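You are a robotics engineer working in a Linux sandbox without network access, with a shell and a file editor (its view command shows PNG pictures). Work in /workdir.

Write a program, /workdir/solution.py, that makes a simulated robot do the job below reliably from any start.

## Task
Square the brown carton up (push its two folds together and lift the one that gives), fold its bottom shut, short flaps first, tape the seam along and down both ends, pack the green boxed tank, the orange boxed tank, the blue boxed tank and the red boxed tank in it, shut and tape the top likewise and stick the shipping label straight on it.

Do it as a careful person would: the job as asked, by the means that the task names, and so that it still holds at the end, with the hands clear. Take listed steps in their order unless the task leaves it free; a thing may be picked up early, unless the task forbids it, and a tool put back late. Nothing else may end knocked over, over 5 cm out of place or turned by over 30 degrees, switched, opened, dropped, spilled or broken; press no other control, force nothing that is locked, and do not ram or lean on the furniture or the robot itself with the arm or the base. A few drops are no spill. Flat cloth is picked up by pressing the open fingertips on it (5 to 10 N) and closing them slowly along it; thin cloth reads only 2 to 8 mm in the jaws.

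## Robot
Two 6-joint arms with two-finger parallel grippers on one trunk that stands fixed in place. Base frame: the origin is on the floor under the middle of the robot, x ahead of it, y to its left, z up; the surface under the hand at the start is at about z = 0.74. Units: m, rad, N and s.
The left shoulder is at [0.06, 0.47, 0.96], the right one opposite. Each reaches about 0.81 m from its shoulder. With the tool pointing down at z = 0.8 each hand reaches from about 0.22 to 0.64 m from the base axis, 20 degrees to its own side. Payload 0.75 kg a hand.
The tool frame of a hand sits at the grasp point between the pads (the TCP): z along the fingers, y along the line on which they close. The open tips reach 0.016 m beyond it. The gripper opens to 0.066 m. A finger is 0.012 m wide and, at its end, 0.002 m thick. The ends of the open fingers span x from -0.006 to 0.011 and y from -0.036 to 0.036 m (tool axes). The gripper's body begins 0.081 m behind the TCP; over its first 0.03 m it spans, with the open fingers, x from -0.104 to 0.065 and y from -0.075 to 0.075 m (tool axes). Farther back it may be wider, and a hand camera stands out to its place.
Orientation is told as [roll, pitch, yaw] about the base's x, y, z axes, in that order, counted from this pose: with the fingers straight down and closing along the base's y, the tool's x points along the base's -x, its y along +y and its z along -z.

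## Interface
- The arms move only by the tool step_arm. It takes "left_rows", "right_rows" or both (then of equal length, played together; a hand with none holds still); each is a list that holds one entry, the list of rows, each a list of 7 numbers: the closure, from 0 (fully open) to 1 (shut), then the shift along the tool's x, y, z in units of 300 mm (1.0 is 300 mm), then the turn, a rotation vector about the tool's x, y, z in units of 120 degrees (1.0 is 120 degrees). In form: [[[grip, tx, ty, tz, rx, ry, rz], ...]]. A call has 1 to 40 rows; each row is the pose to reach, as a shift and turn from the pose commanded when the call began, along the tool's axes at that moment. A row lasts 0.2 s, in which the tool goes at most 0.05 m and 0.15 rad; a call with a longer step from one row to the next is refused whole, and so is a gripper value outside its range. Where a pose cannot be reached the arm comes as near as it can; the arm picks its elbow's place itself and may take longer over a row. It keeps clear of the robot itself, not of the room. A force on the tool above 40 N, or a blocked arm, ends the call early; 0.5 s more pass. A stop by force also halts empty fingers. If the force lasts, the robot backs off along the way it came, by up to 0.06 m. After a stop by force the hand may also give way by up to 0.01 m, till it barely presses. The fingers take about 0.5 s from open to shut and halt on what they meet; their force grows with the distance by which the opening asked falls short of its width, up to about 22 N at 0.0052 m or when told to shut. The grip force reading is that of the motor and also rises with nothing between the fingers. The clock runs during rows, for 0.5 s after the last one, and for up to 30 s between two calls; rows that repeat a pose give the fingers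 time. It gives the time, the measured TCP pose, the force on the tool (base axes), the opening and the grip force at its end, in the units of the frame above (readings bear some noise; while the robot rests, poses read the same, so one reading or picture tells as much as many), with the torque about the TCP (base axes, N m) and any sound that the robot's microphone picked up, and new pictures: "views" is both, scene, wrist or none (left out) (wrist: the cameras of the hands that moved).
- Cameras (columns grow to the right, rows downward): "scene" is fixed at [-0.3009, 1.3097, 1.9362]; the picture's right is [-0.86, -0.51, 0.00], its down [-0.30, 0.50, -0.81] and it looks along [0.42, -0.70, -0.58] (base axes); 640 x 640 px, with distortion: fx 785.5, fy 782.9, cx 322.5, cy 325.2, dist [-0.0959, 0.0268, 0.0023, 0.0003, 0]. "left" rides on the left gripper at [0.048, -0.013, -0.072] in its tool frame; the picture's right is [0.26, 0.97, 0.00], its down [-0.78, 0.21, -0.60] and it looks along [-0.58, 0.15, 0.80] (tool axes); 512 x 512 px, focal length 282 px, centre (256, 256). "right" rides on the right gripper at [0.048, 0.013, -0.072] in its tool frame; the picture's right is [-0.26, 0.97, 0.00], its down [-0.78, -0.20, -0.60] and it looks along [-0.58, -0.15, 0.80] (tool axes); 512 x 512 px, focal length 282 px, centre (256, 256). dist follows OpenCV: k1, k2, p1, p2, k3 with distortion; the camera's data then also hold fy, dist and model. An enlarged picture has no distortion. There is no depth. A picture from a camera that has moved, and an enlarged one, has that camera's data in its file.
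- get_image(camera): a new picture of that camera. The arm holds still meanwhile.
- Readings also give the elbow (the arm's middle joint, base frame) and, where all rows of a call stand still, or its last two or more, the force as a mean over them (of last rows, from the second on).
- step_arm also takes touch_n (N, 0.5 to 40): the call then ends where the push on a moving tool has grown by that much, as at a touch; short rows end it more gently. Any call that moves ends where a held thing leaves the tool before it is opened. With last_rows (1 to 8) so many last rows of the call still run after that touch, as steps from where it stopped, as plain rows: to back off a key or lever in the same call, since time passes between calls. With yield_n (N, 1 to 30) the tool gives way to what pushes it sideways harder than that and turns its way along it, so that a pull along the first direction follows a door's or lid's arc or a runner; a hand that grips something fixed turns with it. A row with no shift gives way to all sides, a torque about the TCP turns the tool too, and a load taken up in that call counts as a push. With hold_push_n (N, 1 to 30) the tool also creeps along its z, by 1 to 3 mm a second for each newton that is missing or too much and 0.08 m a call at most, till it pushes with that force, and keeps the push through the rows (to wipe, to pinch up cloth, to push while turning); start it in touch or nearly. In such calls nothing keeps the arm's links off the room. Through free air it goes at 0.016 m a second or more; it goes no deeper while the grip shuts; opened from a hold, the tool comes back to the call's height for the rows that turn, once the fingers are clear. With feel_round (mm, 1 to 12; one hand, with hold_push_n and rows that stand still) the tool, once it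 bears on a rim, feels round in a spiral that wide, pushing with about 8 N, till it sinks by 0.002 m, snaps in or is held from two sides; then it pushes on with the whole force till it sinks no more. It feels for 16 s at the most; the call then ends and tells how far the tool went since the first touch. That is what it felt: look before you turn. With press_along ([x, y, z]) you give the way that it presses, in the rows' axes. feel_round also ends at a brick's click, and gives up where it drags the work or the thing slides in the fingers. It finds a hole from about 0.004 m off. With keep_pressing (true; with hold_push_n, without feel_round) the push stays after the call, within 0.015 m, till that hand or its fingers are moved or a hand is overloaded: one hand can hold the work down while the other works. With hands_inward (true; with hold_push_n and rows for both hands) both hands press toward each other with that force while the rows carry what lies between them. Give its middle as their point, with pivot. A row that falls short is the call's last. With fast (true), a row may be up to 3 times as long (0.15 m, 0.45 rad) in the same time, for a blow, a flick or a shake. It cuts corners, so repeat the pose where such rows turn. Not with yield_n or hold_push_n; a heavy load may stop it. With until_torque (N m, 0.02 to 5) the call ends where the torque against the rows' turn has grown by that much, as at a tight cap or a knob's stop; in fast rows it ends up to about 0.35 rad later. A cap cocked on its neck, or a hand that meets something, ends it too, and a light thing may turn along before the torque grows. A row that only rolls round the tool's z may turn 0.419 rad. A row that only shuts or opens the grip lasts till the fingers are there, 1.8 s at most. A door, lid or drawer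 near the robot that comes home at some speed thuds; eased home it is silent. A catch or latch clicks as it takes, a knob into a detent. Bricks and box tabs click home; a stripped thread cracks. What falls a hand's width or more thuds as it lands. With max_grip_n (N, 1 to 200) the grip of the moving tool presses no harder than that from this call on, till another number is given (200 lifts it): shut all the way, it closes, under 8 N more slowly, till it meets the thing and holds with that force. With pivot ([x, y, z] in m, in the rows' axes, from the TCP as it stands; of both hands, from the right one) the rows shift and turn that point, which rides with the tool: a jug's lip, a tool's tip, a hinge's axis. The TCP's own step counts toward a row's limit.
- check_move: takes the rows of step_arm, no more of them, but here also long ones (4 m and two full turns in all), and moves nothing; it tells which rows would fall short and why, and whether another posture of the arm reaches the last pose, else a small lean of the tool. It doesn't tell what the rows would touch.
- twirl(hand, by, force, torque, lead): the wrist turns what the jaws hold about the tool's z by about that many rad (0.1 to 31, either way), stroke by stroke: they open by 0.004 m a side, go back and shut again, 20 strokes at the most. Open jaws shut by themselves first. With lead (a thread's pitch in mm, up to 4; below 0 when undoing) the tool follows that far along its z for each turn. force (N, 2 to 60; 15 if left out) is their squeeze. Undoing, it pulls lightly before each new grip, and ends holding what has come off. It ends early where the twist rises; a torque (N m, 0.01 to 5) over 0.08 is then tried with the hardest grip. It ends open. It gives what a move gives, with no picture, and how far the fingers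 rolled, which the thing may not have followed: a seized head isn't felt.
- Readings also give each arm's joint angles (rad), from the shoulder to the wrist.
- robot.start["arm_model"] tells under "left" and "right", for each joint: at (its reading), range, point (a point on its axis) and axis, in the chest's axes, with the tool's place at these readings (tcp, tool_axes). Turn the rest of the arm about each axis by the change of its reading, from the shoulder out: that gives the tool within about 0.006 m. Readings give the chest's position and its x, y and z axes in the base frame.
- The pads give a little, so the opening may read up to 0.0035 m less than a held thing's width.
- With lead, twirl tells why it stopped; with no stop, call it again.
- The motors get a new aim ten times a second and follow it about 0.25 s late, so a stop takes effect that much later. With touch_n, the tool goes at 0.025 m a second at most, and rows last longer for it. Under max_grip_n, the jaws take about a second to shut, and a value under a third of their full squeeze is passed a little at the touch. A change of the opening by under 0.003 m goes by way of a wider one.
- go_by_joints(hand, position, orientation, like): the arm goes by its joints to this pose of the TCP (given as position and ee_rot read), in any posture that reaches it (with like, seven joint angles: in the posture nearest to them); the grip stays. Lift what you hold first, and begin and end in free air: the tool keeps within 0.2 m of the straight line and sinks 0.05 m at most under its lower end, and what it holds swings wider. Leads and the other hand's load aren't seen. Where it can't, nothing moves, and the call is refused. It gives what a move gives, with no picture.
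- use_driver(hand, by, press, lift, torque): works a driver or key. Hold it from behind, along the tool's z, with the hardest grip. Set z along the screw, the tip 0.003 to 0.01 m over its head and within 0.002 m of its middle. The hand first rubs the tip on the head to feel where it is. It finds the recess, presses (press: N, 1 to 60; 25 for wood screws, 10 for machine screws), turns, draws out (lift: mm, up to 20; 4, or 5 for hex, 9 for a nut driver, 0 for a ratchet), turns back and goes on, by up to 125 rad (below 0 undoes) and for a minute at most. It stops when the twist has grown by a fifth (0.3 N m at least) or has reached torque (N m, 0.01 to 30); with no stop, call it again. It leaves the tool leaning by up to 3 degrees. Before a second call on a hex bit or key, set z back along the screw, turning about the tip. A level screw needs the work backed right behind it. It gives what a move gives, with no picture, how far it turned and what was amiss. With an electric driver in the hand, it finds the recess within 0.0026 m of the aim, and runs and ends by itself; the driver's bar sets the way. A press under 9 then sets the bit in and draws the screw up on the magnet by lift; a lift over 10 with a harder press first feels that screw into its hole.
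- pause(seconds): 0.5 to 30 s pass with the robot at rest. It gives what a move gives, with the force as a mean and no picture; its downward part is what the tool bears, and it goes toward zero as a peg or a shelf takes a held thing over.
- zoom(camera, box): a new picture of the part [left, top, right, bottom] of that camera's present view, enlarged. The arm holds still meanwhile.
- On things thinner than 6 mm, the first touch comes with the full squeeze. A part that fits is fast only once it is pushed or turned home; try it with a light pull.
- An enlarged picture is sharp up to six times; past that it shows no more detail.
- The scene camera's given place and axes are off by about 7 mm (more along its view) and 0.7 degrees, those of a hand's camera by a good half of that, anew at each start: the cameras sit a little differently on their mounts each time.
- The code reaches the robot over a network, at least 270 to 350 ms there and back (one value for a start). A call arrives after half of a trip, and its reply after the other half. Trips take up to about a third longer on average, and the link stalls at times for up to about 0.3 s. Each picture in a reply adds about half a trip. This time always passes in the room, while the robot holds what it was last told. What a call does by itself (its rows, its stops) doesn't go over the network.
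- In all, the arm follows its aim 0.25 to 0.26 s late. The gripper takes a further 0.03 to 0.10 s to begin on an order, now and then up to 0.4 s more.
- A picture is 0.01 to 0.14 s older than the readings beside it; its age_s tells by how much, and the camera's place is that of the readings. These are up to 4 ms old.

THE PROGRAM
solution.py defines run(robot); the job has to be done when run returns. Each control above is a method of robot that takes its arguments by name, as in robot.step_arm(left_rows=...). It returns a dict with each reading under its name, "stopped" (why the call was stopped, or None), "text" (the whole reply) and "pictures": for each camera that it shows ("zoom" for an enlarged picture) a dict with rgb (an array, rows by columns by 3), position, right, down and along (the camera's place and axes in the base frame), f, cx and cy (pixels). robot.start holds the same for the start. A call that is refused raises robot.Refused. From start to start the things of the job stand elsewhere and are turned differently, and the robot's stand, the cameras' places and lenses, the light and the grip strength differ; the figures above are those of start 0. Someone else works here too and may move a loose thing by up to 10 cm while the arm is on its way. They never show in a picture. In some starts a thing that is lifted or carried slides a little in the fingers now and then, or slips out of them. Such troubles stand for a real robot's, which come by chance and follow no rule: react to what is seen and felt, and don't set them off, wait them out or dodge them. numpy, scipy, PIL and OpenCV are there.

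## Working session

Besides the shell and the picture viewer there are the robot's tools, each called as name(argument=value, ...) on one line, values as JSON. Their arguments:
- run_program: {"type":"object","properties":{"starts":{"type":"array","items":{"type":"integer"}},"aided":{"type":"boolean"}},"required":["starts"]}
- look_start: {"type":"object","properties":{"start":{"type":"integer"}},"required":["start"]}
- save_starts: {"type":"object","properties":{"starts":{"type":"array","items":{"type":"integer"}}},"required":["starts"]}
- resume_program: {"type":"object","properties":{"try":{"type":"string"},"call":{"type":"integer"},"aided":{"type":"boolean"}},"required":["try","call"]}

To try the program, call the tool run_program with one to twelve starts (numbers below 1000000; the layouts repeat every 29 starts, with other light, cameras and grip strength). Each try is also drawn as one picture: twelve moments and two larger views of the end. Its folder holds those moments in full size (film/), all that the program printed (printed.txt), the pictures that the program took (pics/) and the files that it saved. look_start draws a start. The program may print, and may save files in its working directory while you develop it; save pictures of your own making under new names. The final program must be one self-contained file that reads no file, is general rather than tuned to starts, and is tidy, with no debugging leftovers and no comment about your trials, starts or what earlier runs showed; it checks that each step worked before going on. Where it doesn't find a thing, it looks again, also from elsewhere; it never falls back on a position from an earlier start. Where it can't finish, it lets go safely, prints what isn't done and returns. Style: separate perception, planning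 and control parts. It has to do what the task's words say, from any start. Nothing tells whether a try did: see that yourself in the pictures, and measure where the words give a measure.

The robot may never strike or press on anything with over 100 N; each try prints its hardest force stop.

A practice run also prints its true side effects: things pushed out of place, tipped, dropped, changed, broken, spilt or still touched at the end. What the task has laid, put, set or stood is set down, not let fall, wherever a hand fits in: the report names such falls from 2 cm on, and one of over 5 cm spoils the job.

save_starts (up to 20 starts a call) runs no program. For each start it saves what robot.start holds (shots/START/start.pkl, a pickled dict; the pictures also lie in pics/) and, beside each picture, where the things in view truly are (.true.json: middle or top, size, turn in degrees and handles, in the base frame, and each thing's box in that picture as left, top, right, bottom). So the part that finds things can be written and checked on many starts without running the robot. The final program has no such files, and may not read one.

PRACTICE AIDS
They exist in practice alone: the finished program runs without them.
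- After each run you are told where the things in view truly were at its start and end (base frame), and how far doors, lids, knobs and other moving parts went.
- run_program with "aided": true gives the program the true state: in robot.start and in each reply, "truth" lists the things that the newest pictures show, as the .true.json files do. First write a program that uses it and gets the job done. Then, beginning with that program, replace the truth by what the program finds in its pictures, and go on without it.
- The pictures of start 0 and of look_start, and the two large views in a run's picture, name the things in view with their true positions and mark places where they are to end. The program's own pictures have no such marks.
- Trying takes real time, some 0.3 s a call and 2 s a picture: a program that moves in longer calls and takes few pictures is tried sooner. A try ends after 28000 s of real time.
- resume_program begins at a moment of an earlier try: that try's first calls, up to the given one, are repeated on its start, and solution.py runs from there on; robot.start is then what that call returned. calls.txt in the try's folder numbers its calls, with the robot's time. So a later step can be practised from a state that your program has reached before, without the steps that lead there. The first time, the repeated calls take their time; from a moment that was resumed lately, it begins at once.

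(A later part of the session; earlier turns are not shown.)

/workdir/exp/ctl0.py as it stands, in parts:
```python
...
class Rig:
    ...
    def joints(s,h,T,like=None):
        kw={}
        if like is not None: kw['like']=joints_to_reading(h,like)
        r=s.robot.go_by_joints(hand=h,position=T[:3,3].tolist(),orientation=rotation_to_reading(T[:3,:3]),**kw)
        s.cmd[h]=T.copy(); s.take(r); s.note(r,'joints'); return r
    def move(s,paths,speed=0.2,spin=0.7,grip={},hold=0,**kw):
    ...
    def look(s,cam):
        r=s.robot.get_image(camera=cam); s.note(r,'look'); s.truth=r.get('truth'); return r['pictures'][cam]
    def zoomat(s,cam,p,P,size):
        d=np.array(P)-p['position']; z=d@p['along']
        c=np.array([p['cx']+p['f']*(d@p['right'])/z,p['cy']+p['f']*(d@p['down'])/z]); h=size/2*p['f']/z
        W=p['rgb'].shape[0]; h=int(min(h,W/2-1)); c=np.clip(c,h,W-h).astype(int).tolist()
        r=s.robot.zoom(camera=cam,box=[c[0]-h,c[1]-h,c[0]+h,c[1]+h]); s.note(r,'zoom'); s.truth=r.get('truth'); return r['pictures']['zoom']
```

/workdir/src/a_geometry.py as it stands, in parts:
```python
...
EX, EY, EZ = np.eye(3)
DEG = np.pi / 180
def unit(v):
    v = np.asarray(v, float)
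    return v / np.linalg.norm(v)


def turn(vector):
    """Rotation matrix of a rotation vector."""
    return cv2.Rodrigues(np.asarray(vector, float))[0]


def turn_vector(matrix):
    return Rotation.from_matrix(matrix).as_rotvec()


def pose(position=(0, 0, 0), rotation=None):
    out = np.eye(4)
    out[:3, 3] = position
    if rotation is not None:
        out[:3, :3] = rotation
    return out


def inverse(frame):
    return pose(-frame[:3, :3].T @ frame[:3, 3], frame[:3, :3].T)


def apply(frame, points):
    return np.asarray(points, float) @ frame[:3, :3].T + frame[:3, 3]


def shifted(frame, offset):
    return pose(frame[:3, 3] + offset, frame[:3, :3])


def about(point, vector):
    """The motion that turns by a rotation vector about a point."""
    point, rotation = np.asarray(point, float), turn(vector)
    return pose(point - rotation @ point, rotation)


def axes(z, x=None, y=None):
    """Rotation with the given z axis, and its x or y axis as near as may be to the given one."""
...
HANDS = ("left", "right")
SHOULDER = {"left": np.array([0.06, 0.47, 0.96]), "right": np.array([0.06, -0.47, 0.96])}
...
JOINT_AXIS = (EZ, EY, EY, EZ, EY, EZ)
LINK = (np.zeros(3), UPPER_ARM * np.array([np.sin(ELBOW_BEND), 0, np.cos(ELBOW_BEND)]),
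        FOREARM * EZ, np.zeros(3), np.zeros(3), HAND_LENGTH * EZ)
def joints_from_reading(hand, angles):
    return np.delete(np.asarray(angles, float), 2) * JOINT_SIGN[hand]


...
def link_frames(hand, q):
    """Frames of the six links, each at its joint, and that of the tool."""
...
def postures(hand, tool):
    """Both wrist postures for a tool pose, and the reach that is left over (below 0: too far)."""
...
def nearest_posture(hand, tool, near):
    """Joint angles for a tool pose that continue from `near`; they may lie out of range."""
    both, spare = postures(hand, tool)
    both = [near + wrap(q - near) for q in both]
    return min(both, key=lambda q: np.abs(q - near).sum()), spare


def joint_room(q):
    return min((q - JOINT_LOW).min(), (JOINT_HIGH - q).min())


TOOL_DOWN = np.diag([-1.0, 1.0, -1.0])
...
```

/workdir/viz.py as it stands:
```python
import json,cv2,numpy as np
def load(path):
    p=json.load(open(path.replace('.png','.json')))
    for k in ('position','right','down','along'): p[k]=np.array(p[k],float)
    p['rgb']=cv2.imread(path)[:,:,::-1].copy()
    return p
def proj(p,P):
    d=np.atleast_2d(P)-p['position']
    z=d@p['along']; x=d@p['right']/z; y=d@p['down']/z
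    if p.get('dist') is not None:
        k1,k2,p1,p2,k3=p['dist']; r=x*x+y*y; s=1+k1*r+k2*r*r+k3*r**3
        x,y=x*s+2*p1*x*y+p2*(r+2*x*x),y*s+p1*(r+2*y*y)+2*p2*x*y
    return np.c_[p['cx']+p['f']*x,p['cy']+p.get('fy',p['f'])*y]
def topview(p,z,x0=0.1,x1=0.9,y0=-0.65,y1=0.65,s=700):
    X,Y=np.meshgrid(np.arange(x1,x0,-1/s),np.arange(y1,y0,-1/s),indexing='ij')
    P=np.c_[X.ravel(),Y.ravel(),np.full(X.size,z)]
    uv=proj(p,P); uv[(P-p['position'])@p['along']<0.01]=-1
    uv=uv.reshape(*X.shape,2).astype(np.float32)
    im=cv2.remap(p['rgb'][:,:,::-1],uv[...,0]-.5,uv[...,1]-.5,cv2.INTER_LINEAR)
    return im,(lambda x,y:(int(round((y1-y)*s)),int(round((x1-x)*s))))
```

View /tmp/m.png

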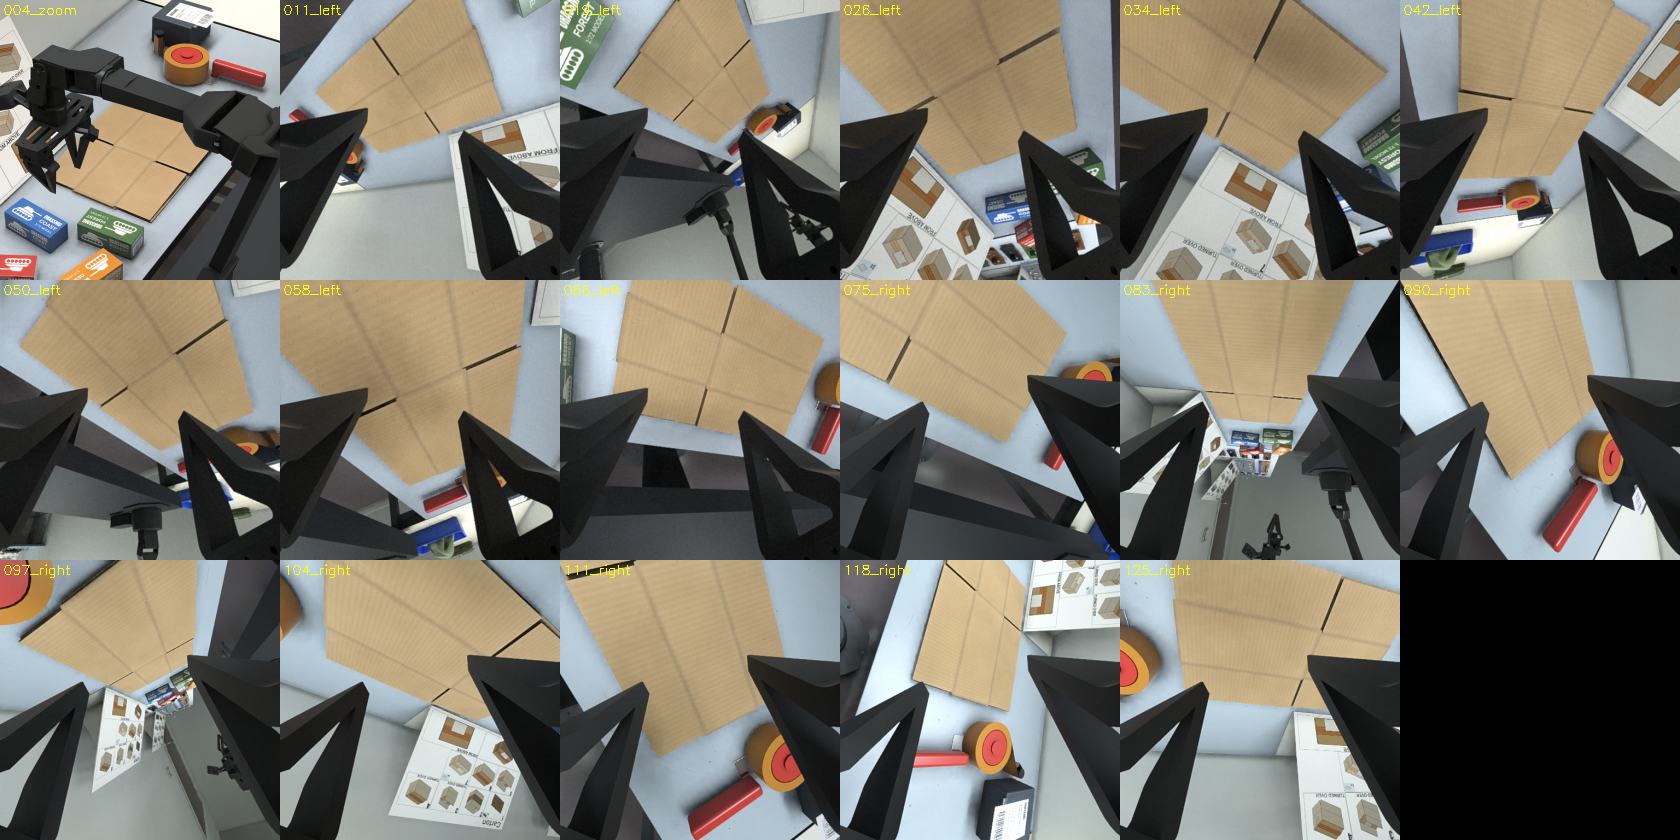

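```bash
cd /workdir; cat > exp/fitcal.py <<'E'
import sys,glob,pickle,os
sys.path.insert(0,'/workdir')
exec(open('/workdir/src/a_geometry.py').read())
from viz import load
np.set_printoptions(precision=4,suppress=True,linewidth=200)
CAMERA_MOUNT = {"left": pose([0.0485, -0.013, -0.0725], turn([-0.5437, -0.418, 1.265])),
                "right": pose([0.0482, 0.013, -0.072], turn([-0.4476, -0.5825, 1.76]))}
t=0.003
def plates(F,wall=2*DEG):
    # F: x along the long wall (to the right fold), y along tube, z up ; origin inner face of front wall
    c=[np.array([-.125,0,0]),np.array([.125,0,0])]; d=0.16*np.array([np.cos(wall),0,np.sin(wall)])
    c+= [c[1]+d,c[0]+d]; out=[]
    for i in range(4):
        a,b=c[i],c[(i+1)%4]; u=unit(b-a); n=np.cross(u,EY); R=np.c_[u,EY,n]; L=np.linalg.norm(b-a); h=0.0505 if i%2==0 else 0.047
        m=(a+b)/2-n*t/2
        out.append((F@pose(m,R),np.array([L/2,h,t/2])))
        for s in (1,-1): out.append((F@pose(m+s*EY*(h+0.04),R),np.array([L/2-0.003,0.04,t/2])))
    return out
def proj(C,P,f=282.5):
    d=(P-C[:3,3])@C[:3,:3]; return 256+f*d[:,:2]/d[:,2:],d[:,2]
SG=np.array([[a,b,c] for a in(-1,1) for b in(-1,1) for c in(-1,1)])
def hit(pl,o,D):
    h=np.zeros(len(D),bool)
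    for T,half in pl:
        lo=(o-T[:3,3])@T[:3,:3]; ld=D@T[:3,:3]; ld[np.abs(ld)<1e-9]=1e-9
        a,b=(-half-lo)/ld,(half-lo)/ld
        h|=np.minimum(a,b).max(1)<np.maximum(a,b).min(1)
    return h
def outline(pl,C):
    P=[];U=[]
    for T,half in pl:
        o=(C[:3,3]-T[:3,3])@T[:3,:3]
        for k in (0,1):
            i,j=[m for m in range(3) if m!=k]
            for si in(-1,1):
                for sj in(-1,1):
                    if (si*o[i]>half[i])==(sj*o[j]>half[j]): continue
                    s=np.arange(-half[k]+0.006,half[k]-0.005,0.006); p=np.zeros((len(s),3)); p[:,k]=s;p[:,i]=si*half[i];p[:,j]=sj*half[j]
                    n=np.cross(np.eye(3)[k],p-o); n/=np.linalg.norm(n,axis=1)[:,None]; n*=np.sign(n[:,i]*si+n[:,j]*sj)[:,None]
                    P.append(apply(T,p));U.append(n@T[:3,:3].T)
    P=np.vstack(P);U=np.vstack(U)
    k=~hit(pl,C[:3,3],P+0.0003*U-C[:3,3])&~hit(pl,C[:3,3],P+0.008*U-C[:3,3])
    return P[k],U[k]
def fit(pic,pl,C0,show=None):
    im=cv2.GaussianBlur(pic['rgb'].astype(np.float32),(0,0),0.8)
    C=C0.copy()
    for rng in (40,20,8,4,3):
        P,U=outline(pl,C); uv,z=proj(C,P); k=(z>0.03)&(uv.min(1)>2)&(uv.max(1)<510); P,U,uv=P[k],U[k],uv[k]
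        n=(U@C[:3,:3])[:,:2]; n/=np.linalg.norm(n,axis=1)[:,None]
        s=np.arange(-rng-3,rng+3.1,0.5); g=(uv[:,None]+s[None,:,None]*n[:,None]-0.5).astype(np.float32)
        c=cv2.remap(im,g[...,0],g[...,1],cv2.INTER_LINEAR)
        y=(c[...,0]-c[...,2])/(c[...,0]+c[...,2]+10); v=c.sum(2)
        a,b=slice(0,-12),slice(12,None)
        ok=(y[:,a]>0.13)&(y[:,b]<0.03)&(v[:,b]>330)&(v[:,a]>250)
        sc=np.where(ok,(c[...,0]-c[...,2])[:,5:-7]-(c[...,0]-c[...,2])[:,7:-5],0); j=sc.argmax(1); k=sc.max(1)>8
        tgt=(uv+s[6:-6][j][:,None]*n)[k];P,n=P[k],n[k]
        def res(x): return np.r_[((proj(C0@pose(x[:3],turn(x[3:])),P)[0]-tgt)*n).sum(1),x[:3]/0.03,x[3:]/0.1]
        r=least_squares(res,np.zeros(6),loss='soft_l1',f_scale=rng/8); C=C0@pose(r.x[:3],turn(r.x[3:]))
    if show is not None:
        o=pic['rgb'][:,:,::-1].copy()
        for u in proj(C,outline(pl,C)[0])[0]: cv2.circle(o,(int(u[0]),int(u[1])),1,(0,0,255),-1)
        show.append(o)
    return C,np.sqrt(np.mean(r.fun[:-6]**2)),(P,n,tgt),np.sqrt(np.diag(np.linalg.inv(r.jac.T@r.jac)))
if __name__=='__main__':
  for run in sys.argv[1:]:
    R=[r for r in pickle.load(open(run+'/rec.pkl','rb'))]
    c=[t_ for t_ in R[0]['truth'] if t_['name']=='brown carton'][0]
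    pl=plates(pose(np.r_[c['centre'][:2],0.7433],turn(EZ*c['yaw']*DEG)))
    files={h:sorted(glob.glob(run+f'/pics/*_{h}.png'))[1:] for h in HANDS}
    data=[];show=[]
    for a,b in zip(R,R[1:]):
        if b['tag']=='look' and b['pics'][0] in HANDS:
            h=b['pics'][0]; pic=load(files[h].pop(0))
            C0=pose(pic['position'],Rotation.from_matrix(np.c_[pic['right'],pic['down'],pic['along']]).as_matrix())
            C,e,obs,sd=fit(pic,pl,C0,show)
            M=inverse(CAMERA_MOUNT[h]); q=joints_from_reading(h,a[h+'_joint angles']); Rz=turn(EZ*q[0])
            print(h,q,'dp',1000*Rz.T@((C@M)[:3,3]-(C0@M)[:3,3]),'dr',Rz.T@turn_vector(C[:3,:3]@C0[:3,:3].T)/DEG,round(e,2),len(obs[0]),round(sd[:3].max()*1000,1))
            data.append(dict(h=h,q=q,C0=C0,C=C,obs=obs,cmd=a['cmd'][h],e=e))
    pickle.dump(data,open(run+'/cal.pkl','wb'))
    cv2.imwrite('/tmp/m.png',np.hstack([show[1],show[7],show[-3]]))
E
python3 exp/fitcal.py runs/006_start0 | sed 's/\([0-9]\.[0-9][0-9]\)[0-9]*/\1/g; s/  */ /g'
```

```text
left [-0.69 0.23 1.89 -0.48 0.55 -1.94] dp [ 7.01 -0.57 6.69] dr [-2.07 2.15 0.13] 0.23 97 3.7
left [-0.99 0.46 1.27 0.15 1.29 -0.45] dp [-10.38 4.68 2.16] dr [-1.90 2.40 0.78] 0.29 145 1.8
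left [-0.68 0.19 1.55 -0.21 1.18 0.21] dp [-9.47 8.51 -1.19] dr [-1.62 1.72 0.00] 0.47 213 2.2
left [-1.07 0.19 2.00 0.77 0.56 1.28] dp [-3.18 20.67 4.61] dr [-0.91 1.04 1.57] 0.44 134 1.4
left [-0.77 0.61 0.74 -0.03 1.77 0.81] dp [-8.78 13.28 1.06 ] dr [-1.30 1.30 -0.23] 0.51 207 2.7
left [-0.44 -0.04 1.97 -0.47 0.82 2.37 ] dp [ 4.17 10.95 -1.86] dr [-1.57 0.62 -0.02] 0.55 193 1.9
left [-0.59 -0.16 2.01 -0.24 0.75 2.41] dp [ 5.18 13.19 -0.79] dr [-1.75 1.08 0.07] 0.42 182 2.7
left [-1.03 0.53 1.50 0.39 0.91 -0.09] dp [-14.10 11.56 1.09] dr [-1.53 1.95 1.28] 0.49 116 1.7
left [-0.86 0.78 0.90 -0.01 1.4 -1.70] dp [-1.45 -4.16 2.52] dr [-1.62 1.97 0.26] 0.23 97 1.6
left [-0.86 0.77 0.88 -0.01 1.43 -1.77 ] dp [-0.79 -3.83 2.47] dr [-1.66 1.96 0.21] 0.27 95 1.6
left [-0.95 0.41 1.58 0.20 0.80 -2.80] dp [5.66 2.71 2.44] dr [-1.61 1.98 0.90] 0.27 92 2.0
left [-0.88 0.40 1.51 -0.00 0.95 -1.12] dp [-8.41 -1.37 -0.68] dr [-1.42 1.76 0.46] 0.23 103 2.5
left [-0.41 0.23 2.23 -1.59 0.57 -2.11] dp [-56.92 -34.80 -38.88] dr [ 8.79 -21.66 0.98] 1.63 83 4.3
left [-0.70 0.63 1.26 -0.28 1.11 -0.97] dp [-7.35 -2.78 4.42] dr [-1.46 1.49 -0.04] 0.31 85 2.0
left [-0.96 0.30 1.68 0.25 0.87 0.41] dp [-13.34 15.07 -1.30] dr [-1.31 1.46 0.86] 0.33 135 1.2
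left [-0.80 0.81 0.50 0.00 1.73 2.66] dp [ 6.66 10.20 3.32] dr [-1.56 1.24 -0.22] 0.21 125 2.6
left [-0.65 0.27 1.37 -0.27 1.36 -0.16] dp [-9.37 6.41 0.48] dr [-1.85 1.83 -0.28] 0.38 226 2.7
left [-0.66 0.62 1.09 -0.18 1.34 1.85] dp [ 0.69 13.18 1.13] dr [-1.24 0.89 -0.06] 0.48 152 1.4
left [-0.61 -0.25 2.22 -0.3 0.55 2.34] dp [ 3.93 13.56 -1.38] dr [-1.64 0.97 0.22] 0.53 182 1.6
left [-0.82 0.44 1.53 0.00 0.86 2.16] dp [ 1.40 14.78 0.78] dr [-1.67 0.94 0.44] 0.47 100 1.7
left [-0.87 0.51 1.52 0.09 0.82 1.26] dp [-2.16 12.66 0.31] dr [-0.83 1.36 0.84] 0.35 120 1.7
left [-0.64 0.32 1.73 -0.41 0.81 0.47] dp [-8.72 7.04 -1.32] dr [-1.48 1.55 0.36 ] 0.56 184 1.2
left [-1.05 0.18 1.63 0.27 1.13 0.07] dp [-14.66 10.44 -0.41] dr [-1.49 1.64 0.73] 0.34 164 2.3
left [-0.99 0.17 1.79 0.36 0.78 1.86] dp [-0.71 17.30 2.47] dr [-1.42 1.19 0.91] 0.41 139 1.3
right [ 0.80 0.47 1.35 -0.03 1.16 -1.50] dp [-3.81 -3.93 -4.55] dr [ 1.69 1.47 -2.51] 0.28 139 2.1
right [ 0.81 0.31 1.65 -0.03 0.81 -2.41] dp [-6.15 -5.36 -7.24] dr [ 1.81 0.42 -2.67] 0.27 91 2.6
right [ 1.18 0.40 1.44 -0.54 1.14 -2.66] dp [-8.54 -8.10 -5.79] dr [ 0.92 -0.32 -2.59] 0.21 102 2.1
right [ 0.49 0.09 1.89 0.45 0.91 -1.05] dp [ 3.26 0.22 -0.84] dr [ 2.23 2.75 -1.90] 0.55 152 2.7
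right [0.68 0.29 1.39 0.26 1.23 1.40] dp [ 1.82 -4.57 -3.93] dr [ 2.20 1.53 -1.84] 0.26 129 5.3
right [ 0.49 0.11 1.84 0.40 0.92 -1.62 ] dp [-0.81 2.39 -3.87] dr [ 1.68 1.83 -1.97] 0.24 156 1.8
right [ 1.18 0.28 1.86 -0.76 0.84 -0.63] dp [-5.82 -7.61 -5.55] dr [ 1.19 0.07 -3.25 ] 0.31 139 1.7
right [ 0.76 0.36 1.37 0.00 1.19 -1.80] dp [-6.30 -2.39 -6.17] dr [ 1.37 0.77 -2.37] 0.34 152 1.5
right [ 1.28 0.28 2.16 -1.48 0.65 -2.25 ] dp [-11.29 -14.48 -6.55] dr [-0.22 -2.17 -2.05 ] 0.23 67 18.7
right [ 0.79 0.87 0.64 -0.00 1.65 -2.14] dp [-6.68 -0.91 -1.84] dr [ 0.23 0.59 -1.70] 0.49 86 5.4
right [ 1.04 0.24 1.97 -0.73 0.57 -1.32] dp [-5.72 -9.61 -6.18] dr [ 1.36 0.03 -3.09] 0.37 125 1.3
right [ 0.19 0.27 1.86 0.81 1.09 -1.62] dp [1.36 5.15 0.90] dr [ 1.45 2.25 -1.35] 0.24 155 2.2
right [ 0.54 0.20 1.41 0.18 1.30 -1.95] dp [-5.16 -0.88 -5.98] dr [ 1.44 1.07 -1.98] 0.32 173 1.9
right [ 0.84 0.26 1.52 -0.09 1.12 -1.03] dp [-2.75 -1.06 -5.82] dr [ 1.54 1.16 -2.45] 0.27 141 1.8
right [ 1.07 0.30 1.72 -0.42 0.89 0.45] dp [ 0.71 -3.81 -2.47] dr [ 1.94 1.16 -3.32] 0.36 108 5.3
right [0.73 0.41 1.57 0.23 0.86 1.55] dp [-0.34 -4.38 -4.39] dr [ 1.89 0.93 -2.21] 0.2 89 2.8
right [0.58 0.28 1.51 0.40 1.16 1.26] dp [ 1.81 -3.06 -3.45] dr [ 2.18 1.58 -1.72] 0.35 126 7.1
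right [ 0.91 0.21 1.99 -0.31 0.38 2.74] dp [ -0.60 -11.13 -4.37] dr [ 2.19 0.74 -2.64] 0.23 85 2.3
right [0.85 0.26 1.37 0.00 1.18 2.47] dp [-1.59 -7.56 -5.60] dr [ 2.10 0.82 -2.01] 0.22 112 5.2
right [0.13 0.26 2.10 1.24 0.89 2.48] dp [ 2.33 2.66 -1.41] dr [ 2.17 1.65 -1.90] 0.18 145 2.0
right [ 0.44 -0.41 2.61 1.3 0.52 0.16] dp [ 7.70 -3.61 1.62] dr [ 3.56 1.39 -0.66] 0.4 157 3.3
right [0.58 0.19 1.62 0.41 1.05 1.44] dp [ 1.37 -2.83 -4.25] dr [ 2.17 1.41 -1.75 ] 0.29 117 9.2
right [ 0.13 0.09 1.89 0.72 1.22 -1.10] dp [2.93 3.57 0.22] dr [ 1.63 2.61 -1.17] 0.39 174 2.1
right [0.81 0.48 1.17 0.04 1.41 0.31] dp [ 2.62 -3.79 -2.04] dr [ 2.20 2.09 -2.19] 0.36 121 2.2
```

View /tmp/m.png

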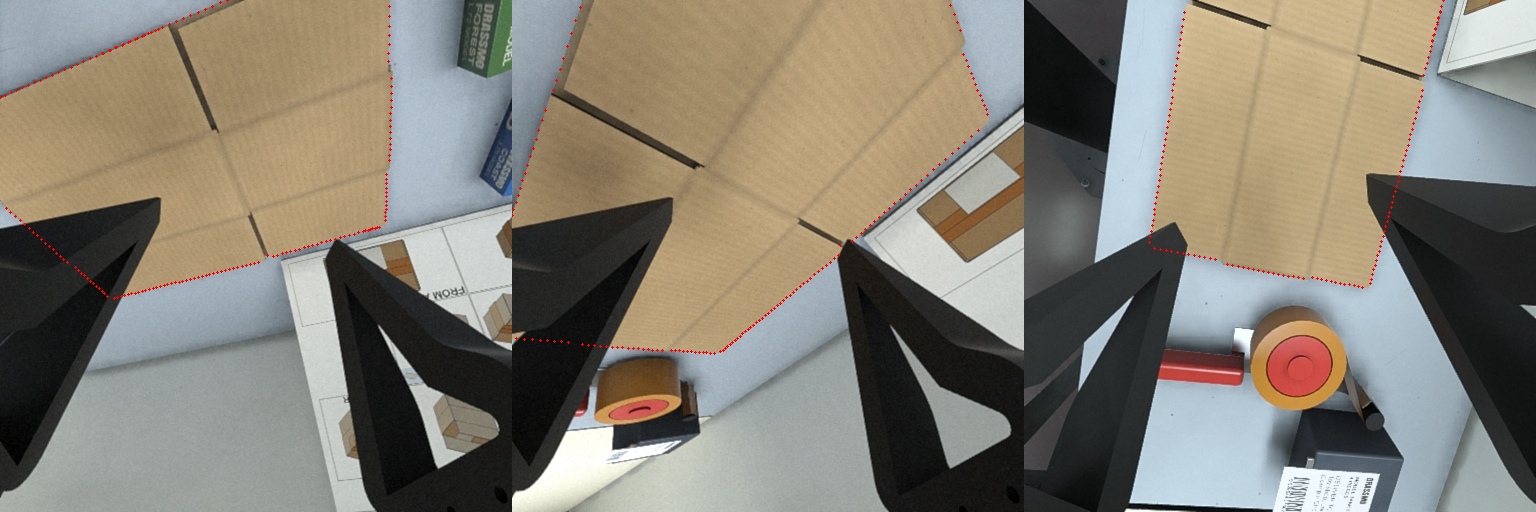

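```bash
cd /workdir; cat > exp/fitkin.py <<'E'
import sys
sys.path.insert(0,'/workdir/exp')
from fitcal import *
def grav(h,q):
    F=link_frames(h,q)
    ms=[(1,0.79,[0.02,0,0.2]),(2,0.32,[0,0,0.105]),(3,0.41,[0,0,-0.05]),(4,0.115,[0,0,0.045]),(5,0.6,[-0.01,0,0.11])]
    tau=np.zeros(6)
    for l,m,c in ms:
        p=apply(F[l],c)
        for j in range(l+1): tau[j]+=np.cross(p-F[j][:3,3],[0,0,-9.81*m])@(F[j][:3,:3]@JOINT_AXIS[j])
    return tau
groups={'off':(6,0.03),'cam':(6,[.004]*3+[.007]*3),'f':(1,0.02),'base':(6,[.005]*3+[.02]*3),'flex':(6,[1e-5,.01,.01,.05,.05,.1]),'play':(6,0.01),'len':(3,0.003),'fric':(6,1.0),'tool':(3,0.05),'world':(3,0.05),'arm':(3,0.05)}
def model(h,d,P):
    z=lambda k:P.get(k,np.zeros(groups[k][0]))
    q=d['q']+z('off')+z('flex')*d['tau']+z('play')*np.tanh(d['tau']/0.03)+z('fric')*d['dq']
    F=link_frames(h,q);T=F[-1]; L=z('len')
    T=shifted(T,F[1][:3,:3]@unit(LINK[1])*L[0]+F[2][:3,2]*L[1]+T[:3,2]*L[2])
    T=shifted(about(SHOULDER[h],z('base')[3:])@T,z('base')[:3])
    T=about(T[:3,3],z('world')+F[0][:3,:3]@z('arm'))@T@pose(rotation=turn(z('tool')))
    return T@CAMERA_MOUNT[h]@pose(z('cam')[:3],turn(z('cam')[3:])),282.5*(1+z('f')[0])
def fitk(h,D,names,verbose=True):
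    sd=np.concatenate([np.ones(groups[n][0])*groups[n][1] for n in names])
    def un(x):
        x=x*sd;P={};i=0
        for n in names: P[n]=x[i:i+groups[n][0]];i+=groups[n][0]
        return P
    def res(x):
        P=un(x);o=[]
        for d in D:
            C,f=model(h,d,P);p,n,t_=d['obs'];o.append(((proj(C,p[::4],f)[0]-t_[::4])*n[::4]).sum(1))
        return np.concatenate(o+[x])
    r=least_squares(res,np.zeros(len(sd)))
    print(h,names,'rms',np.sqrt(np.mean(r.fun[:-len(sd)]**2)).round(3))
    if verbose:
        for k,v in un(r.x).items(): print('    ',k,v)
    return un(r.x)
def data(run,h):
    D=[d for d in pickle.load(open(run+'/cal.pkl','rb')) if d['h']==h and d['e']<0.8]
    for d in D:
        d['q']=(d['q']+nearest_posture(h,d['C0']@inverse(CAMERA_MOUNT[h]),d['q'])[0])/2
        d['tau']=grav(h,d['q']); d['dq']=d['q']-nearest_posture(h,d['cmd'],d['q'])[0]
    return D
if __name__=='__main__':
  for h in HANDS:
    D=data(sys.argv[1],h)
    for names in (['off','cam'],['off','cam','f'],['off','cam','f','base'],['off','cam','f','flex','play'],['off','cam','f','world'],['off','cam','f','arm'],list(groups)):
        fitk(h,D,names,len(names)>3)
E
python3 exp/fitkin.py runs/006_start0
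```

```text
left ['off', 'cam'] rms 0.733
left ['off', 'cam', 'f'] rms 0.733
left ['off', 'cam', 'f', 'base'] rms 0.57
     off [ 0.0068 -0.0168  0.0109 -0.0237  0.024   0.009 ]
     cam [ 0.0026 -0.0077 -0.0045  0.      0.0042  0.0032]
     f [0.0006]
     base [0.0068 0.0012 0.002  0.0014 0.0107 0.003 ]
left ['off', 'cam', 'f', 'flex', 'play'] rms 0.68
     off [ 0.0169 -0.0013  0.     -0.0235  0.0218  0.0147]
     cam [ 0.0027 -0.008  -0.0037 -0.0012  0.0044  0.0038]
     f [-0.0014]
     flex [-0.     -0.0007  0.0008 -0.0022 -0.0028  0.0757]
     play [-0.     -0.0002  0.     -0.0001  0.0033 -0.0042]
left ['off', 'cam', 'f', 'world'] rms 0.673
     off [ 0.0187 -0.0131  0.0086 -0.0222  0.0218  0.0146]
     cam [ 0.0025 -0.0085 -0.0032  0.0005  0.0047  0.004 ]
     f [0.0035]
     world [-0.0024  0.0049 -0.0024]
left ['off', 'cam', 'f', 'arm'] rms 0.675
     off [ 0.0184 -0.0139  0.0094 -0.0216  0.0212  0.0127]
     cam [ 0.0027 -0.0087 -0.003   0.0005  0.0043  0.0036]
     f [0.0033]
     arm [-0.0049  0.0019 -0.0039]
left ['off', 'cam', 'f', 'base', 'flex', 'play', 'len', 'fric', 'tool', 'world', 'arm'] rms 0.531
     off [ 0.0122 -0.0079  0.0008 -0.0287  0.0258  0.0016]
     cam [ 0.0029 -0.006  -0.0066  0.0017  0.0008  0.0002]
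     f [-0.0007]
     base [ 0.0062 -0.0024  0.0008 -0.0064  0.0102  0.0054]
     flex [ 0.      0.0001  0.0029 -0.0057 -0.0071  0.0736]
     play [ 0.     -0.0009  0.0001 -0.0002  0.001  -0.0016]
     len [-0.0012 -0.0003 -0.0006]
     fric [ 0.0157  0.0048  0.0014 -0.0896 -0.0239 -0.0908]
     tool [-0.0051 -0.0002  0.0045]
     world [ 0.0142  0.0013 -0.0059]
     arm [ 0.001  -0.0149 -0.0059]
right ['off', 'cam'] rms 0.631
right ['off', 'cam', 'f'] rms 0.629
right ['off', 'cam', 'f', 'base'] rms 0.474
     off [-0.003  -0.0034  0.0033  0.0203  0.0196  0.0317]
     cam [ 0.0026 -0.0009  0.0042  0.0057 -0.0002  0.0015]
     f [-0.]
     base [ 0.0058 -0.0033 -0.0005  0.0045  0.0042 -0.0013]
right ['off', 'cam', 'f', 'flex', 'play'] rms 0.601
     off [-0.0128 -0.0039  0.005   0.02    0.0192  0.0248]
     cam [ 0.0027 -0.0032  0.0057  0.0021 -0.0008  0.0005]
     f [-0.0011]
     flex [-0.     -0.0002 -0.0008 -0.0008  0.0024 -0.1204]
     play [-0.     -0.0004  0.0006  0.0008 -0.0004  0.0027]
right ['off', 'cam', 'f', 'world'] rms 0.548
     off [-0.015  -0.0032  0.0024  0.0181  0.0186  0.023 ]
     cam [ 0.0027 -0.0017  0.0048  0.005  -0.0011  0.0002]
     f [0.0009]
     world [0.0057 0.0034 0.0009]
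right ['off', 'cam', 'f', 'arm'] rms 0.544
     off [-0.0153 -0.0057  0.0052  0.0202  0.0184  0.0277]
     cam [ 0.0027 -0.002   0.0055  0.0049 -0.0009  0.0007]
     f [0.0002]
     arm [ 0.0023 -0.0039  0.0066]
right ['off', 'cam', 'f', 'base', 'flex', 'play', 'len', 'fric', 'tool', 'world', 'arm'] rms 0.433
     off [-0.0046 -0.0044  0.0068  0.0221  0.0198  0.0089]
     cam [ 0.0025  0.0008  0.0015 -0.0001  0.0004  0.0004]
     f [-0.0031]
     base [ 0.0083  0.0006 -0.0034  0.0106 -0.0002 -0.002 ]
     flex [-0.      0.0007  0.0002 -0.0055 -0.0011 -0.0759]
     play [-0.     -0.0005  0.0008  0.0005 -0.0002  0.0033]
     len [-0.0025 -0.0015  0.0003]
     fric [-0.0025 -0.0131 -0.0211  0.0327 -0.0172 -0.0892]
     tool [-0.0017  0.0057  0.0248]
     world [-0.0086  0.0052  0.0018]
     arm [-0.0006 -0.0095  0.0018]
```

```bash
cd /workdir; cat > exp/shape.py <<'E'
def run(robot):
    g=Rig(robot)
    sc=robot.start['pictures']['scene']
    P=np.array([0.42,0.1,1.0]); v=unit(P-sc['position'])
    g.joints('right',pose([0.33,-0.45,1.05],TOOL_DOWN))
    z=unit(np.cross(v,EZ)); 
    if z[0]<0: z=-z
    z=unit(z+0.8*np.cross(v,z)*np.sign(-np.cross(v,z)[1]))
    for R in (axes(z,x=v),axes(z,y=v)):
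        T=pose(P+0.05*z,R)
        g.joints('left',T)
        for gr in (0,1):
            g.move({'left':T},grip={'left':gr},hold=3)
            g.zoomat('scene',sc,P-0.03*z,0.34)
            g.look('left')
E
cat src/a_geometry.py exp/ctl0.py exp/shape.py > solution.py
python3 - <<'E'
from viz import *
ims=[]
for s in range(1,10):
    p=load(f'shots/{s}/pics/000_scene.png'); im,t=topview(p,0.76,x0=0.15,x1=0.85,y0=-0.7,y1=0.55,s=480)
    cv2.putText(im,str(s),(5,20),0,0.7,(0,0,255),2)
    ims.append(im)
cv2.imwrite('/tmp/m.png',np.vstack([np.hstack(ims[i:i+3]) for i in (0,3,6)]))
E
```

```text
(no output)
```

run_program(starts=[5,8])

```text
start 5: the program crashed; ended at 3 s after 2 calls; force stops 0; side effects: none; picture: runs/007_start5/film.png
truly, at the start (base frame, m): brown carton middle [0.362, 0.092, 0.742], turned -88.0 degrees; boxed tank middle [0.36, 0.294, 0.761], turned -15.0 degrees; brown carton inside top [0.317, 0.09, 0.823], turned -88.0 degrees; boxed tank middle [0.354, 0.436, 0.761], turned 13.0 degrees; boxed tank middle [0.508, 0.273, 0.761], turned -9.0 degrees; boxed tank middle [0.491, 0.422, 0.761], turned 113.0 degrees; shipping label middle [0.473, -0.457, 0.815], turned -103.0 degrees; brown carton back bottom flap middle [0.277, -0.071, 0.751], turned to 0.0 degrees (shut 90.0, open 0.0); brown carton back wall middle [0.369, -0.067, 0.751], turned to 178.0 degrees (shut 90.0, open 0.0); brown carton left wall middle [0.36, 0.137, 0.748], turned to 2.0 degrees (shut 90.0, open 0.0); brown carton left bottom flap middle [0.273, 0.134, 0.748], turned to 0.0 degrees (shut 90.0, open 0.0); brown carton front bottom flap middle [0.271, 0.088, 0.742], turned to 0.0 degrees (shut 90.0, open 0.0); brown carton left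 top flap middle [0.447, 0.141, 0.748], turned to 0.0 degrees (shut 90.0, open 0.0); brown carton back top flap middle [0.46, -0.064, 0.751], turned to 0.0 degrees (shut 90.0, open 0.0); brown carton front top flap middle [0.453, 0.096, 0.742], turned to 0.0 degrees (shut 90.0, open 0.0); leaflet middle [0.684, 0.26, 0.873], turned -90.0 degrees
truly, at the end (base frame, m): brown carton middle [0.362, 0.092, 0.742], turned -88.0 degrees; boxed tank middle [0.36, 0.294, 0.761], turned -15.0 degrees; brown carton inside top [0.317, 0.09, 0.823], turned -88.0 degrees; boxed tank middle [0.354, 0.436, 0.761], turned 13.0 degrees; boxed tank middle [0.508, 0.273, 0.761], turned -9.0 degrees; boxed tank middle [0.491, 0.422, 0.761], turned 113.0 degrees; shipping label middle [0.473, -0.457, 0.815], turned -103.0 degrees; brown carton left wall middle [0.36, 0.137, 0.748], turned to 2.0 degrees (shut 90.0, open 0.0); label feeder middle [0.498, -0.463, 0.777], turned -103.0 degrees; brown carton left bottom flap middle [0.273, 0.134, 0.748], turned to 0.0 degrees (shut 90.0, open 0.0); brown carton left top flap middle [0.447, 0.141, 0.748], turned to 0.0 degrees (shut 90.0, open 0.0); brown carton front bottom flap middle [0.271, 0.088, 0.742], turned to 0.0 degrees (shut 90.0, open 0.0); brown carton front top flap middle [0.453, 0.096, 0.742], turned to 0.0 degrees (shut 90.0, open 0.0); red tape gun middle [0.509, -0.311, 0.769], turned -3.0 degrees; leaflet middle [0.684, 0.26, 0.873], turned -90.0 degrees; spray mask middle [0.375, 0.62, 0.754], turned -89.0 degrees
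truly, parts that move: brown carton back bottom flap turns from 90 (shut) to 0 (open) degrees: 0 at the start, 0 to 0 on the way, 0 at the end; brown carton back wall turns from 90 (shut) to 0 (open) degrees: 178 at the start, 178 to 178 on the way, 178 at the end; brown carton left wall turns from 90 (shut) to 0 (open) degrees: 2 at the start, 2 to 2 on the way, 2 at the end; brown carton left bottom flap turns from 90 (shut) to 0 (open) degrees: 0 at the start, 0 to 0 on the way, 0 at the end; brown carton front bottom flap turns from 90 (shut) to 0 (open) degrees: 0 at the start, 0 to 0 on the way, 0 at the end; brown carton left top flap turns from 90 (shut) to 0 (open) degrees: 0 at the start, 0 to 0 on the way, 0 at the end; brown carton back top flap turns from 90 (shut) to 0 (open) degrees: 0 at the start, 0 to 0 on the way, 0 at the end; brown carton front top flap turns from 90 (shut) to 0 (open) degrees: 0 at the start, 0 to 0 on the way, 0 at the end
Traceback (most recent call last):
  File "solution.py", line 228, in run
    g.joints('left',T)
    ~~~~~~~~^^^^^^^^^^
  File "solution.py", line 179, in joints
    r=s.robot.go_by_joints(hand=h,position=T[:3,3].tolist(),orientation=rotation_to_reading(T[:3,:3]),**kw)
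Refused: it found no way there; nothing moved

start 8: the program crashed; ended at 2 s after 2 calls; force stops 0; side effects: none; picture: runs/007_start8/film.png
truly, at the start (base frame, m): brown carton middle [0.447, 0.01, 0.742], turned -87.0 degrees; boxed tank middle [0.431, 0.225, 0.761], turned 111.0 degrees; brown carton inside top [0.402, 0.007, 0.823], turned -87.0 degrees; boxed tank middle [0.407, 0.37, 0.761], turned 93.0 degrees; boxed tank middle [0.564, 0.234, 0.761], turned 20.0 degrees; boxed tank middle [0.511, 0.363, 0.761], turned -92.0 degrees; shipping label middle [0.677, -0.507, 0.815], turned -104.0 degrees; brown carton back bottom flap middle [0.364, -0.155, 0.751], turned to 0.0 degrees (shut 90.0, open 0.0); brown carton back wall middle [0.455, -0.15, 0.751], turned to 178.0 degrees (shut 90.0, open 0.0); brown carton front bottom flap middle [0.355, 0.004, 0.742], turned to 0.0 degrees (shut 90.0, open 0.0); brown carton left bottom flap middle [0.357, 0.05, 0.748], turned to 0.0 degrees (shut 90.0, open 0.0); brown carton left wall middle [0.444, 0.055, 0.748], turned to 2.0 degrees (shut 90.0, open 0.0); brown carton back top flap middle [0.547, -0.145, 0.751], turned to 0.0 degrees (shut 90.0, open 0.0); brown carton left top flap middle [0.531, 0.059, 0.748], turned to 0.0 degrees (shut 90.0, open 0.0); brown carton front top flap middle [0.538, 0.015, 0.742], turned to 0.0 degrees (shut 90.0, open 0.0); spray mask middle [0.475, 0.57, 0.754], turned -89.0 degrees
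truly, at the end (base frame, m): brown carton middle [0.447, 0.01, 0.742], turned -87.0 degrees; boxed tank middle [0.431, 0.225, 0.761], turned 111.0 degrees; brown carton inside top [0.402, 0.007, 0.823], turned -87.0 degrees; boxed tank middle [0.407, 0.37, 0.761], turned 93.0 degrees; boxed tank middle [0.564, 0.234, 0.761], turned 20.0 degrees; boxed tank middle [0.511, 0.363, 0.761], turned -92.0 degrees; shipping label middle [0.677, -0.507, 0.815], turned -104.0 degrees; brown carton left wall middle [0.444, 0.055, 0.748], turned to 2.0 degrees (shut 90.0, open 0.0); brown carton left bottom flap middle [0.357, 0.05, 0.748], turned to 0.0 degrees (shut 90.0, open 0.0); brown carton left top flap middle [0.531, 0.059, 0.748], turned to 0.0 degrees (shut 90.0, open 0.0); brown carton front bottom flap middle [0.355, 0.004, 0.742], turned to 0.0 degrees (shut 90.0, open 0.0); brown carton front top flap middle [0.538, 0.015, 0.742], turned to 0.0 degrees (shut 90.0, open 0.0); brown carton right bottom flap middle [0.37, -0.2, 0.745], turned to -0.0 degrees (shut 90.0, open 0.0); spray mask middle [0.475, 0.57, 0.754], turned -89.0 degrees; leaflet middle [0.784, 0.21, 0.873], turned -90.0 degrees; spray mask middle [0.545, 0.57, 0.754], turned -88.0 degrees
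truly, parts that move: brown carton back bottom flap turns from 90 (shut) to 0 (open) degrees: 0 at the start, 0 to 0 on the way, 0 at the end; brown carton back wall turns from 90 (shut) to 0 (open) degrees: 178 at the start, 178 to 178 on the way, 178 at the end; brown carton front bottom flap turns from 90 (shut) to 0 (open) degrees: 0 at the start, 0 to 0 on the way, 0 at the end; brown carton left bottom flap turns from 90 (shut) to 0 (open) degrees: 0 at the start, 0 to 0 on the way, 0 at the end; brown carton left wall turns from 90 (shut) to 0 (open) degrees: 2 at the start, 2 to 2 on the way, 2 at the end; brown carton back top flap turns from 90 (shut) to 0 (open) degrees: 0 at the start, 0 to 0 on the way, 0 at the end; brown carton left top flap turns from 90 (shut) to 0 (open) degrees: 0 at the start, 0 to 0 on the way, 0 at the end; brown carton front top flap turns from 90 (shut) to 0 (open) degrees: 0 at the start, 0 to 0 on the way, 0 at the end
Traceback (most recent call last):
  File "solution.py", line 228, in run
    g.joints('left',T)
    ~~~~~~~~^^^^^^^^^^
  File "solution.py", line 179, in joints
    r=s.robot.go_by_joints(hand=h,position=T[:3,3].tolist(),orientation=rotation_to_reading(T[:3,:3]),**kw)
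Refused: it found no way there; nothing moved
```

View /tmp/m.png

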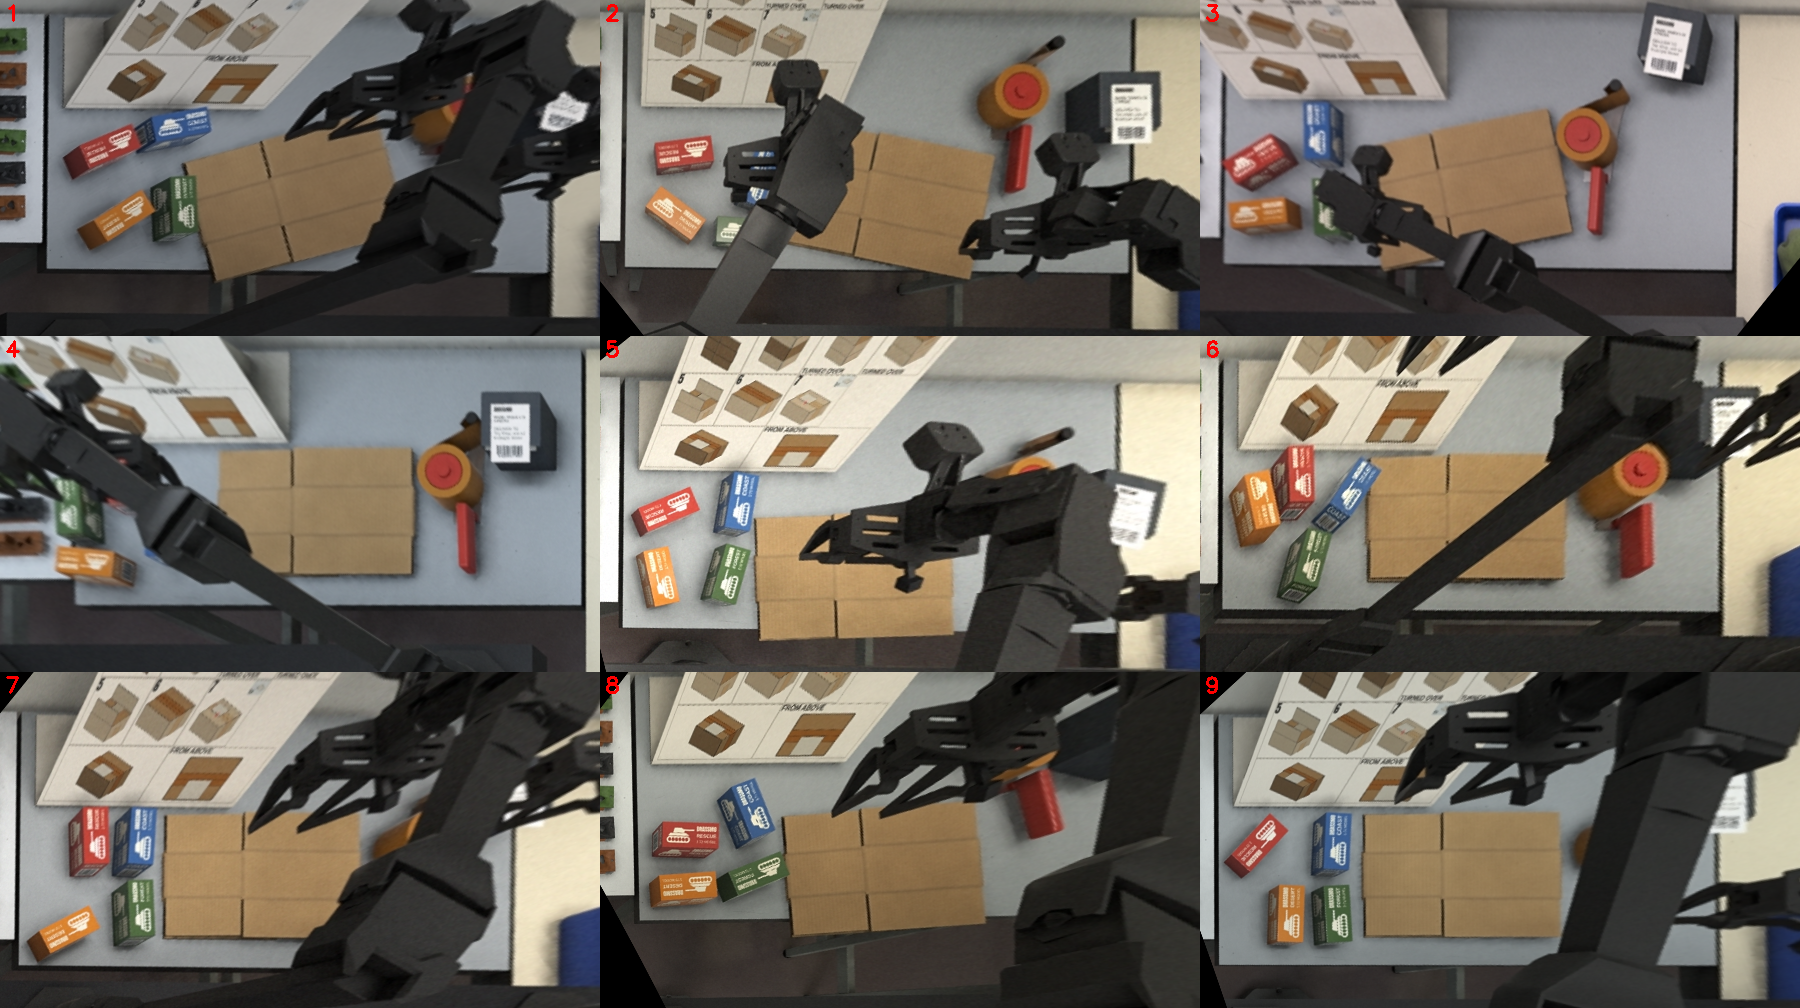

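```bash
cd /workdir; cat > exp/shape.py <<'E'
def plan(sc):
    P=np.array([0.40,0.0,1.0]); v=unit(P-sc['position'])
    z=unit(-np.cross(v,EZ)); best=None
    for a in np.arange(-90,90,5)*DEG:
        zz=turn(v*a)@z
        for s1 in(1,-1):
          for s2 in (1,-1):
            Ts=[pose(P+0.05*zz,R) for R in (axes(zz,x=s1*v),axes(zz,y=s2*v))]
            m=min(min(joint_room(postures('right',T)[0][0]),postures('right',T)[1]*10) for T in Ts)-abs(a)*.2
            if best is None or m>best[0]: best=(m,Ts)
    return best
def run(robot):
    g=Rig(robot)
    sc=robot.start['pictures']['scene']
    g.joints('left',pose([0.0,0.78,1.05],turn(EZ*1.6)@TOOL_DOWN))
    for T in plan(sc)[1]:
        g.joints('right',T,postures('right',T)[0][0])
        for gr in (0,1):
            g.move({'right':T},grip={'right':gr},hold=3)
            g.zoomat('scene',sc,T[:3,3]-0.08*T[:3,2],0.32)
            g.look('right')
E
cat src/a_geometry.py exp/ctl0.py exp/shape.py > solution.py; cd /tmp; python3 - <<'E'
exec(open('/workdir/solution.py').read())
for s in (0,7): print(plan(pickle.load(open(f'/workdir/shots/{s}/start.pkl','rb'))['pictures']['scene']))
E
```

```text
(np.float64(0.6847540945750894), [array([[ 0.3992, -0.538 ,  0.7425,  0.4371],
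       [-0.7459,  0.2804,  0.6042,  0.0302],
       [-0.5332, -0.795 , -0.2893,  0.9855],
       [ 0.    ,  0.    ,  0.    ,  1.    ]]), array([[ 0.538 ,  0.3992,  0.7425,  0.4371],
       [-0.2804, -0.7459,  0.6042,  0.0302],
       [ 0.795 , -0.5332, -0.2893,  0.9855],
       [ 0.    ,  0.    ,  0.    ,  1.    ]])])
(np.float64(0.6837644494093891), [array([[ 0.4178, -0.5117,  0.7507,  0.4375],
       [-0.7759,  0.2288,  0.5878,  0.0294],
       [-0.4726, -0.8281, -0.3014,  0.9849],
       [ 0.    ,  0.    ,  0.    ,  1.    ]]), array([[ 0.5117,  0.4178,  0.7507,  0.4375],
       [-0.2288, -0.7759,  0.5878,  0.0294],
       [ 0.8281, -0.4726, -0.3014,  0.9849],
       [ 0.    ,  0.    ,  0.    ,  1.    ]])])
```

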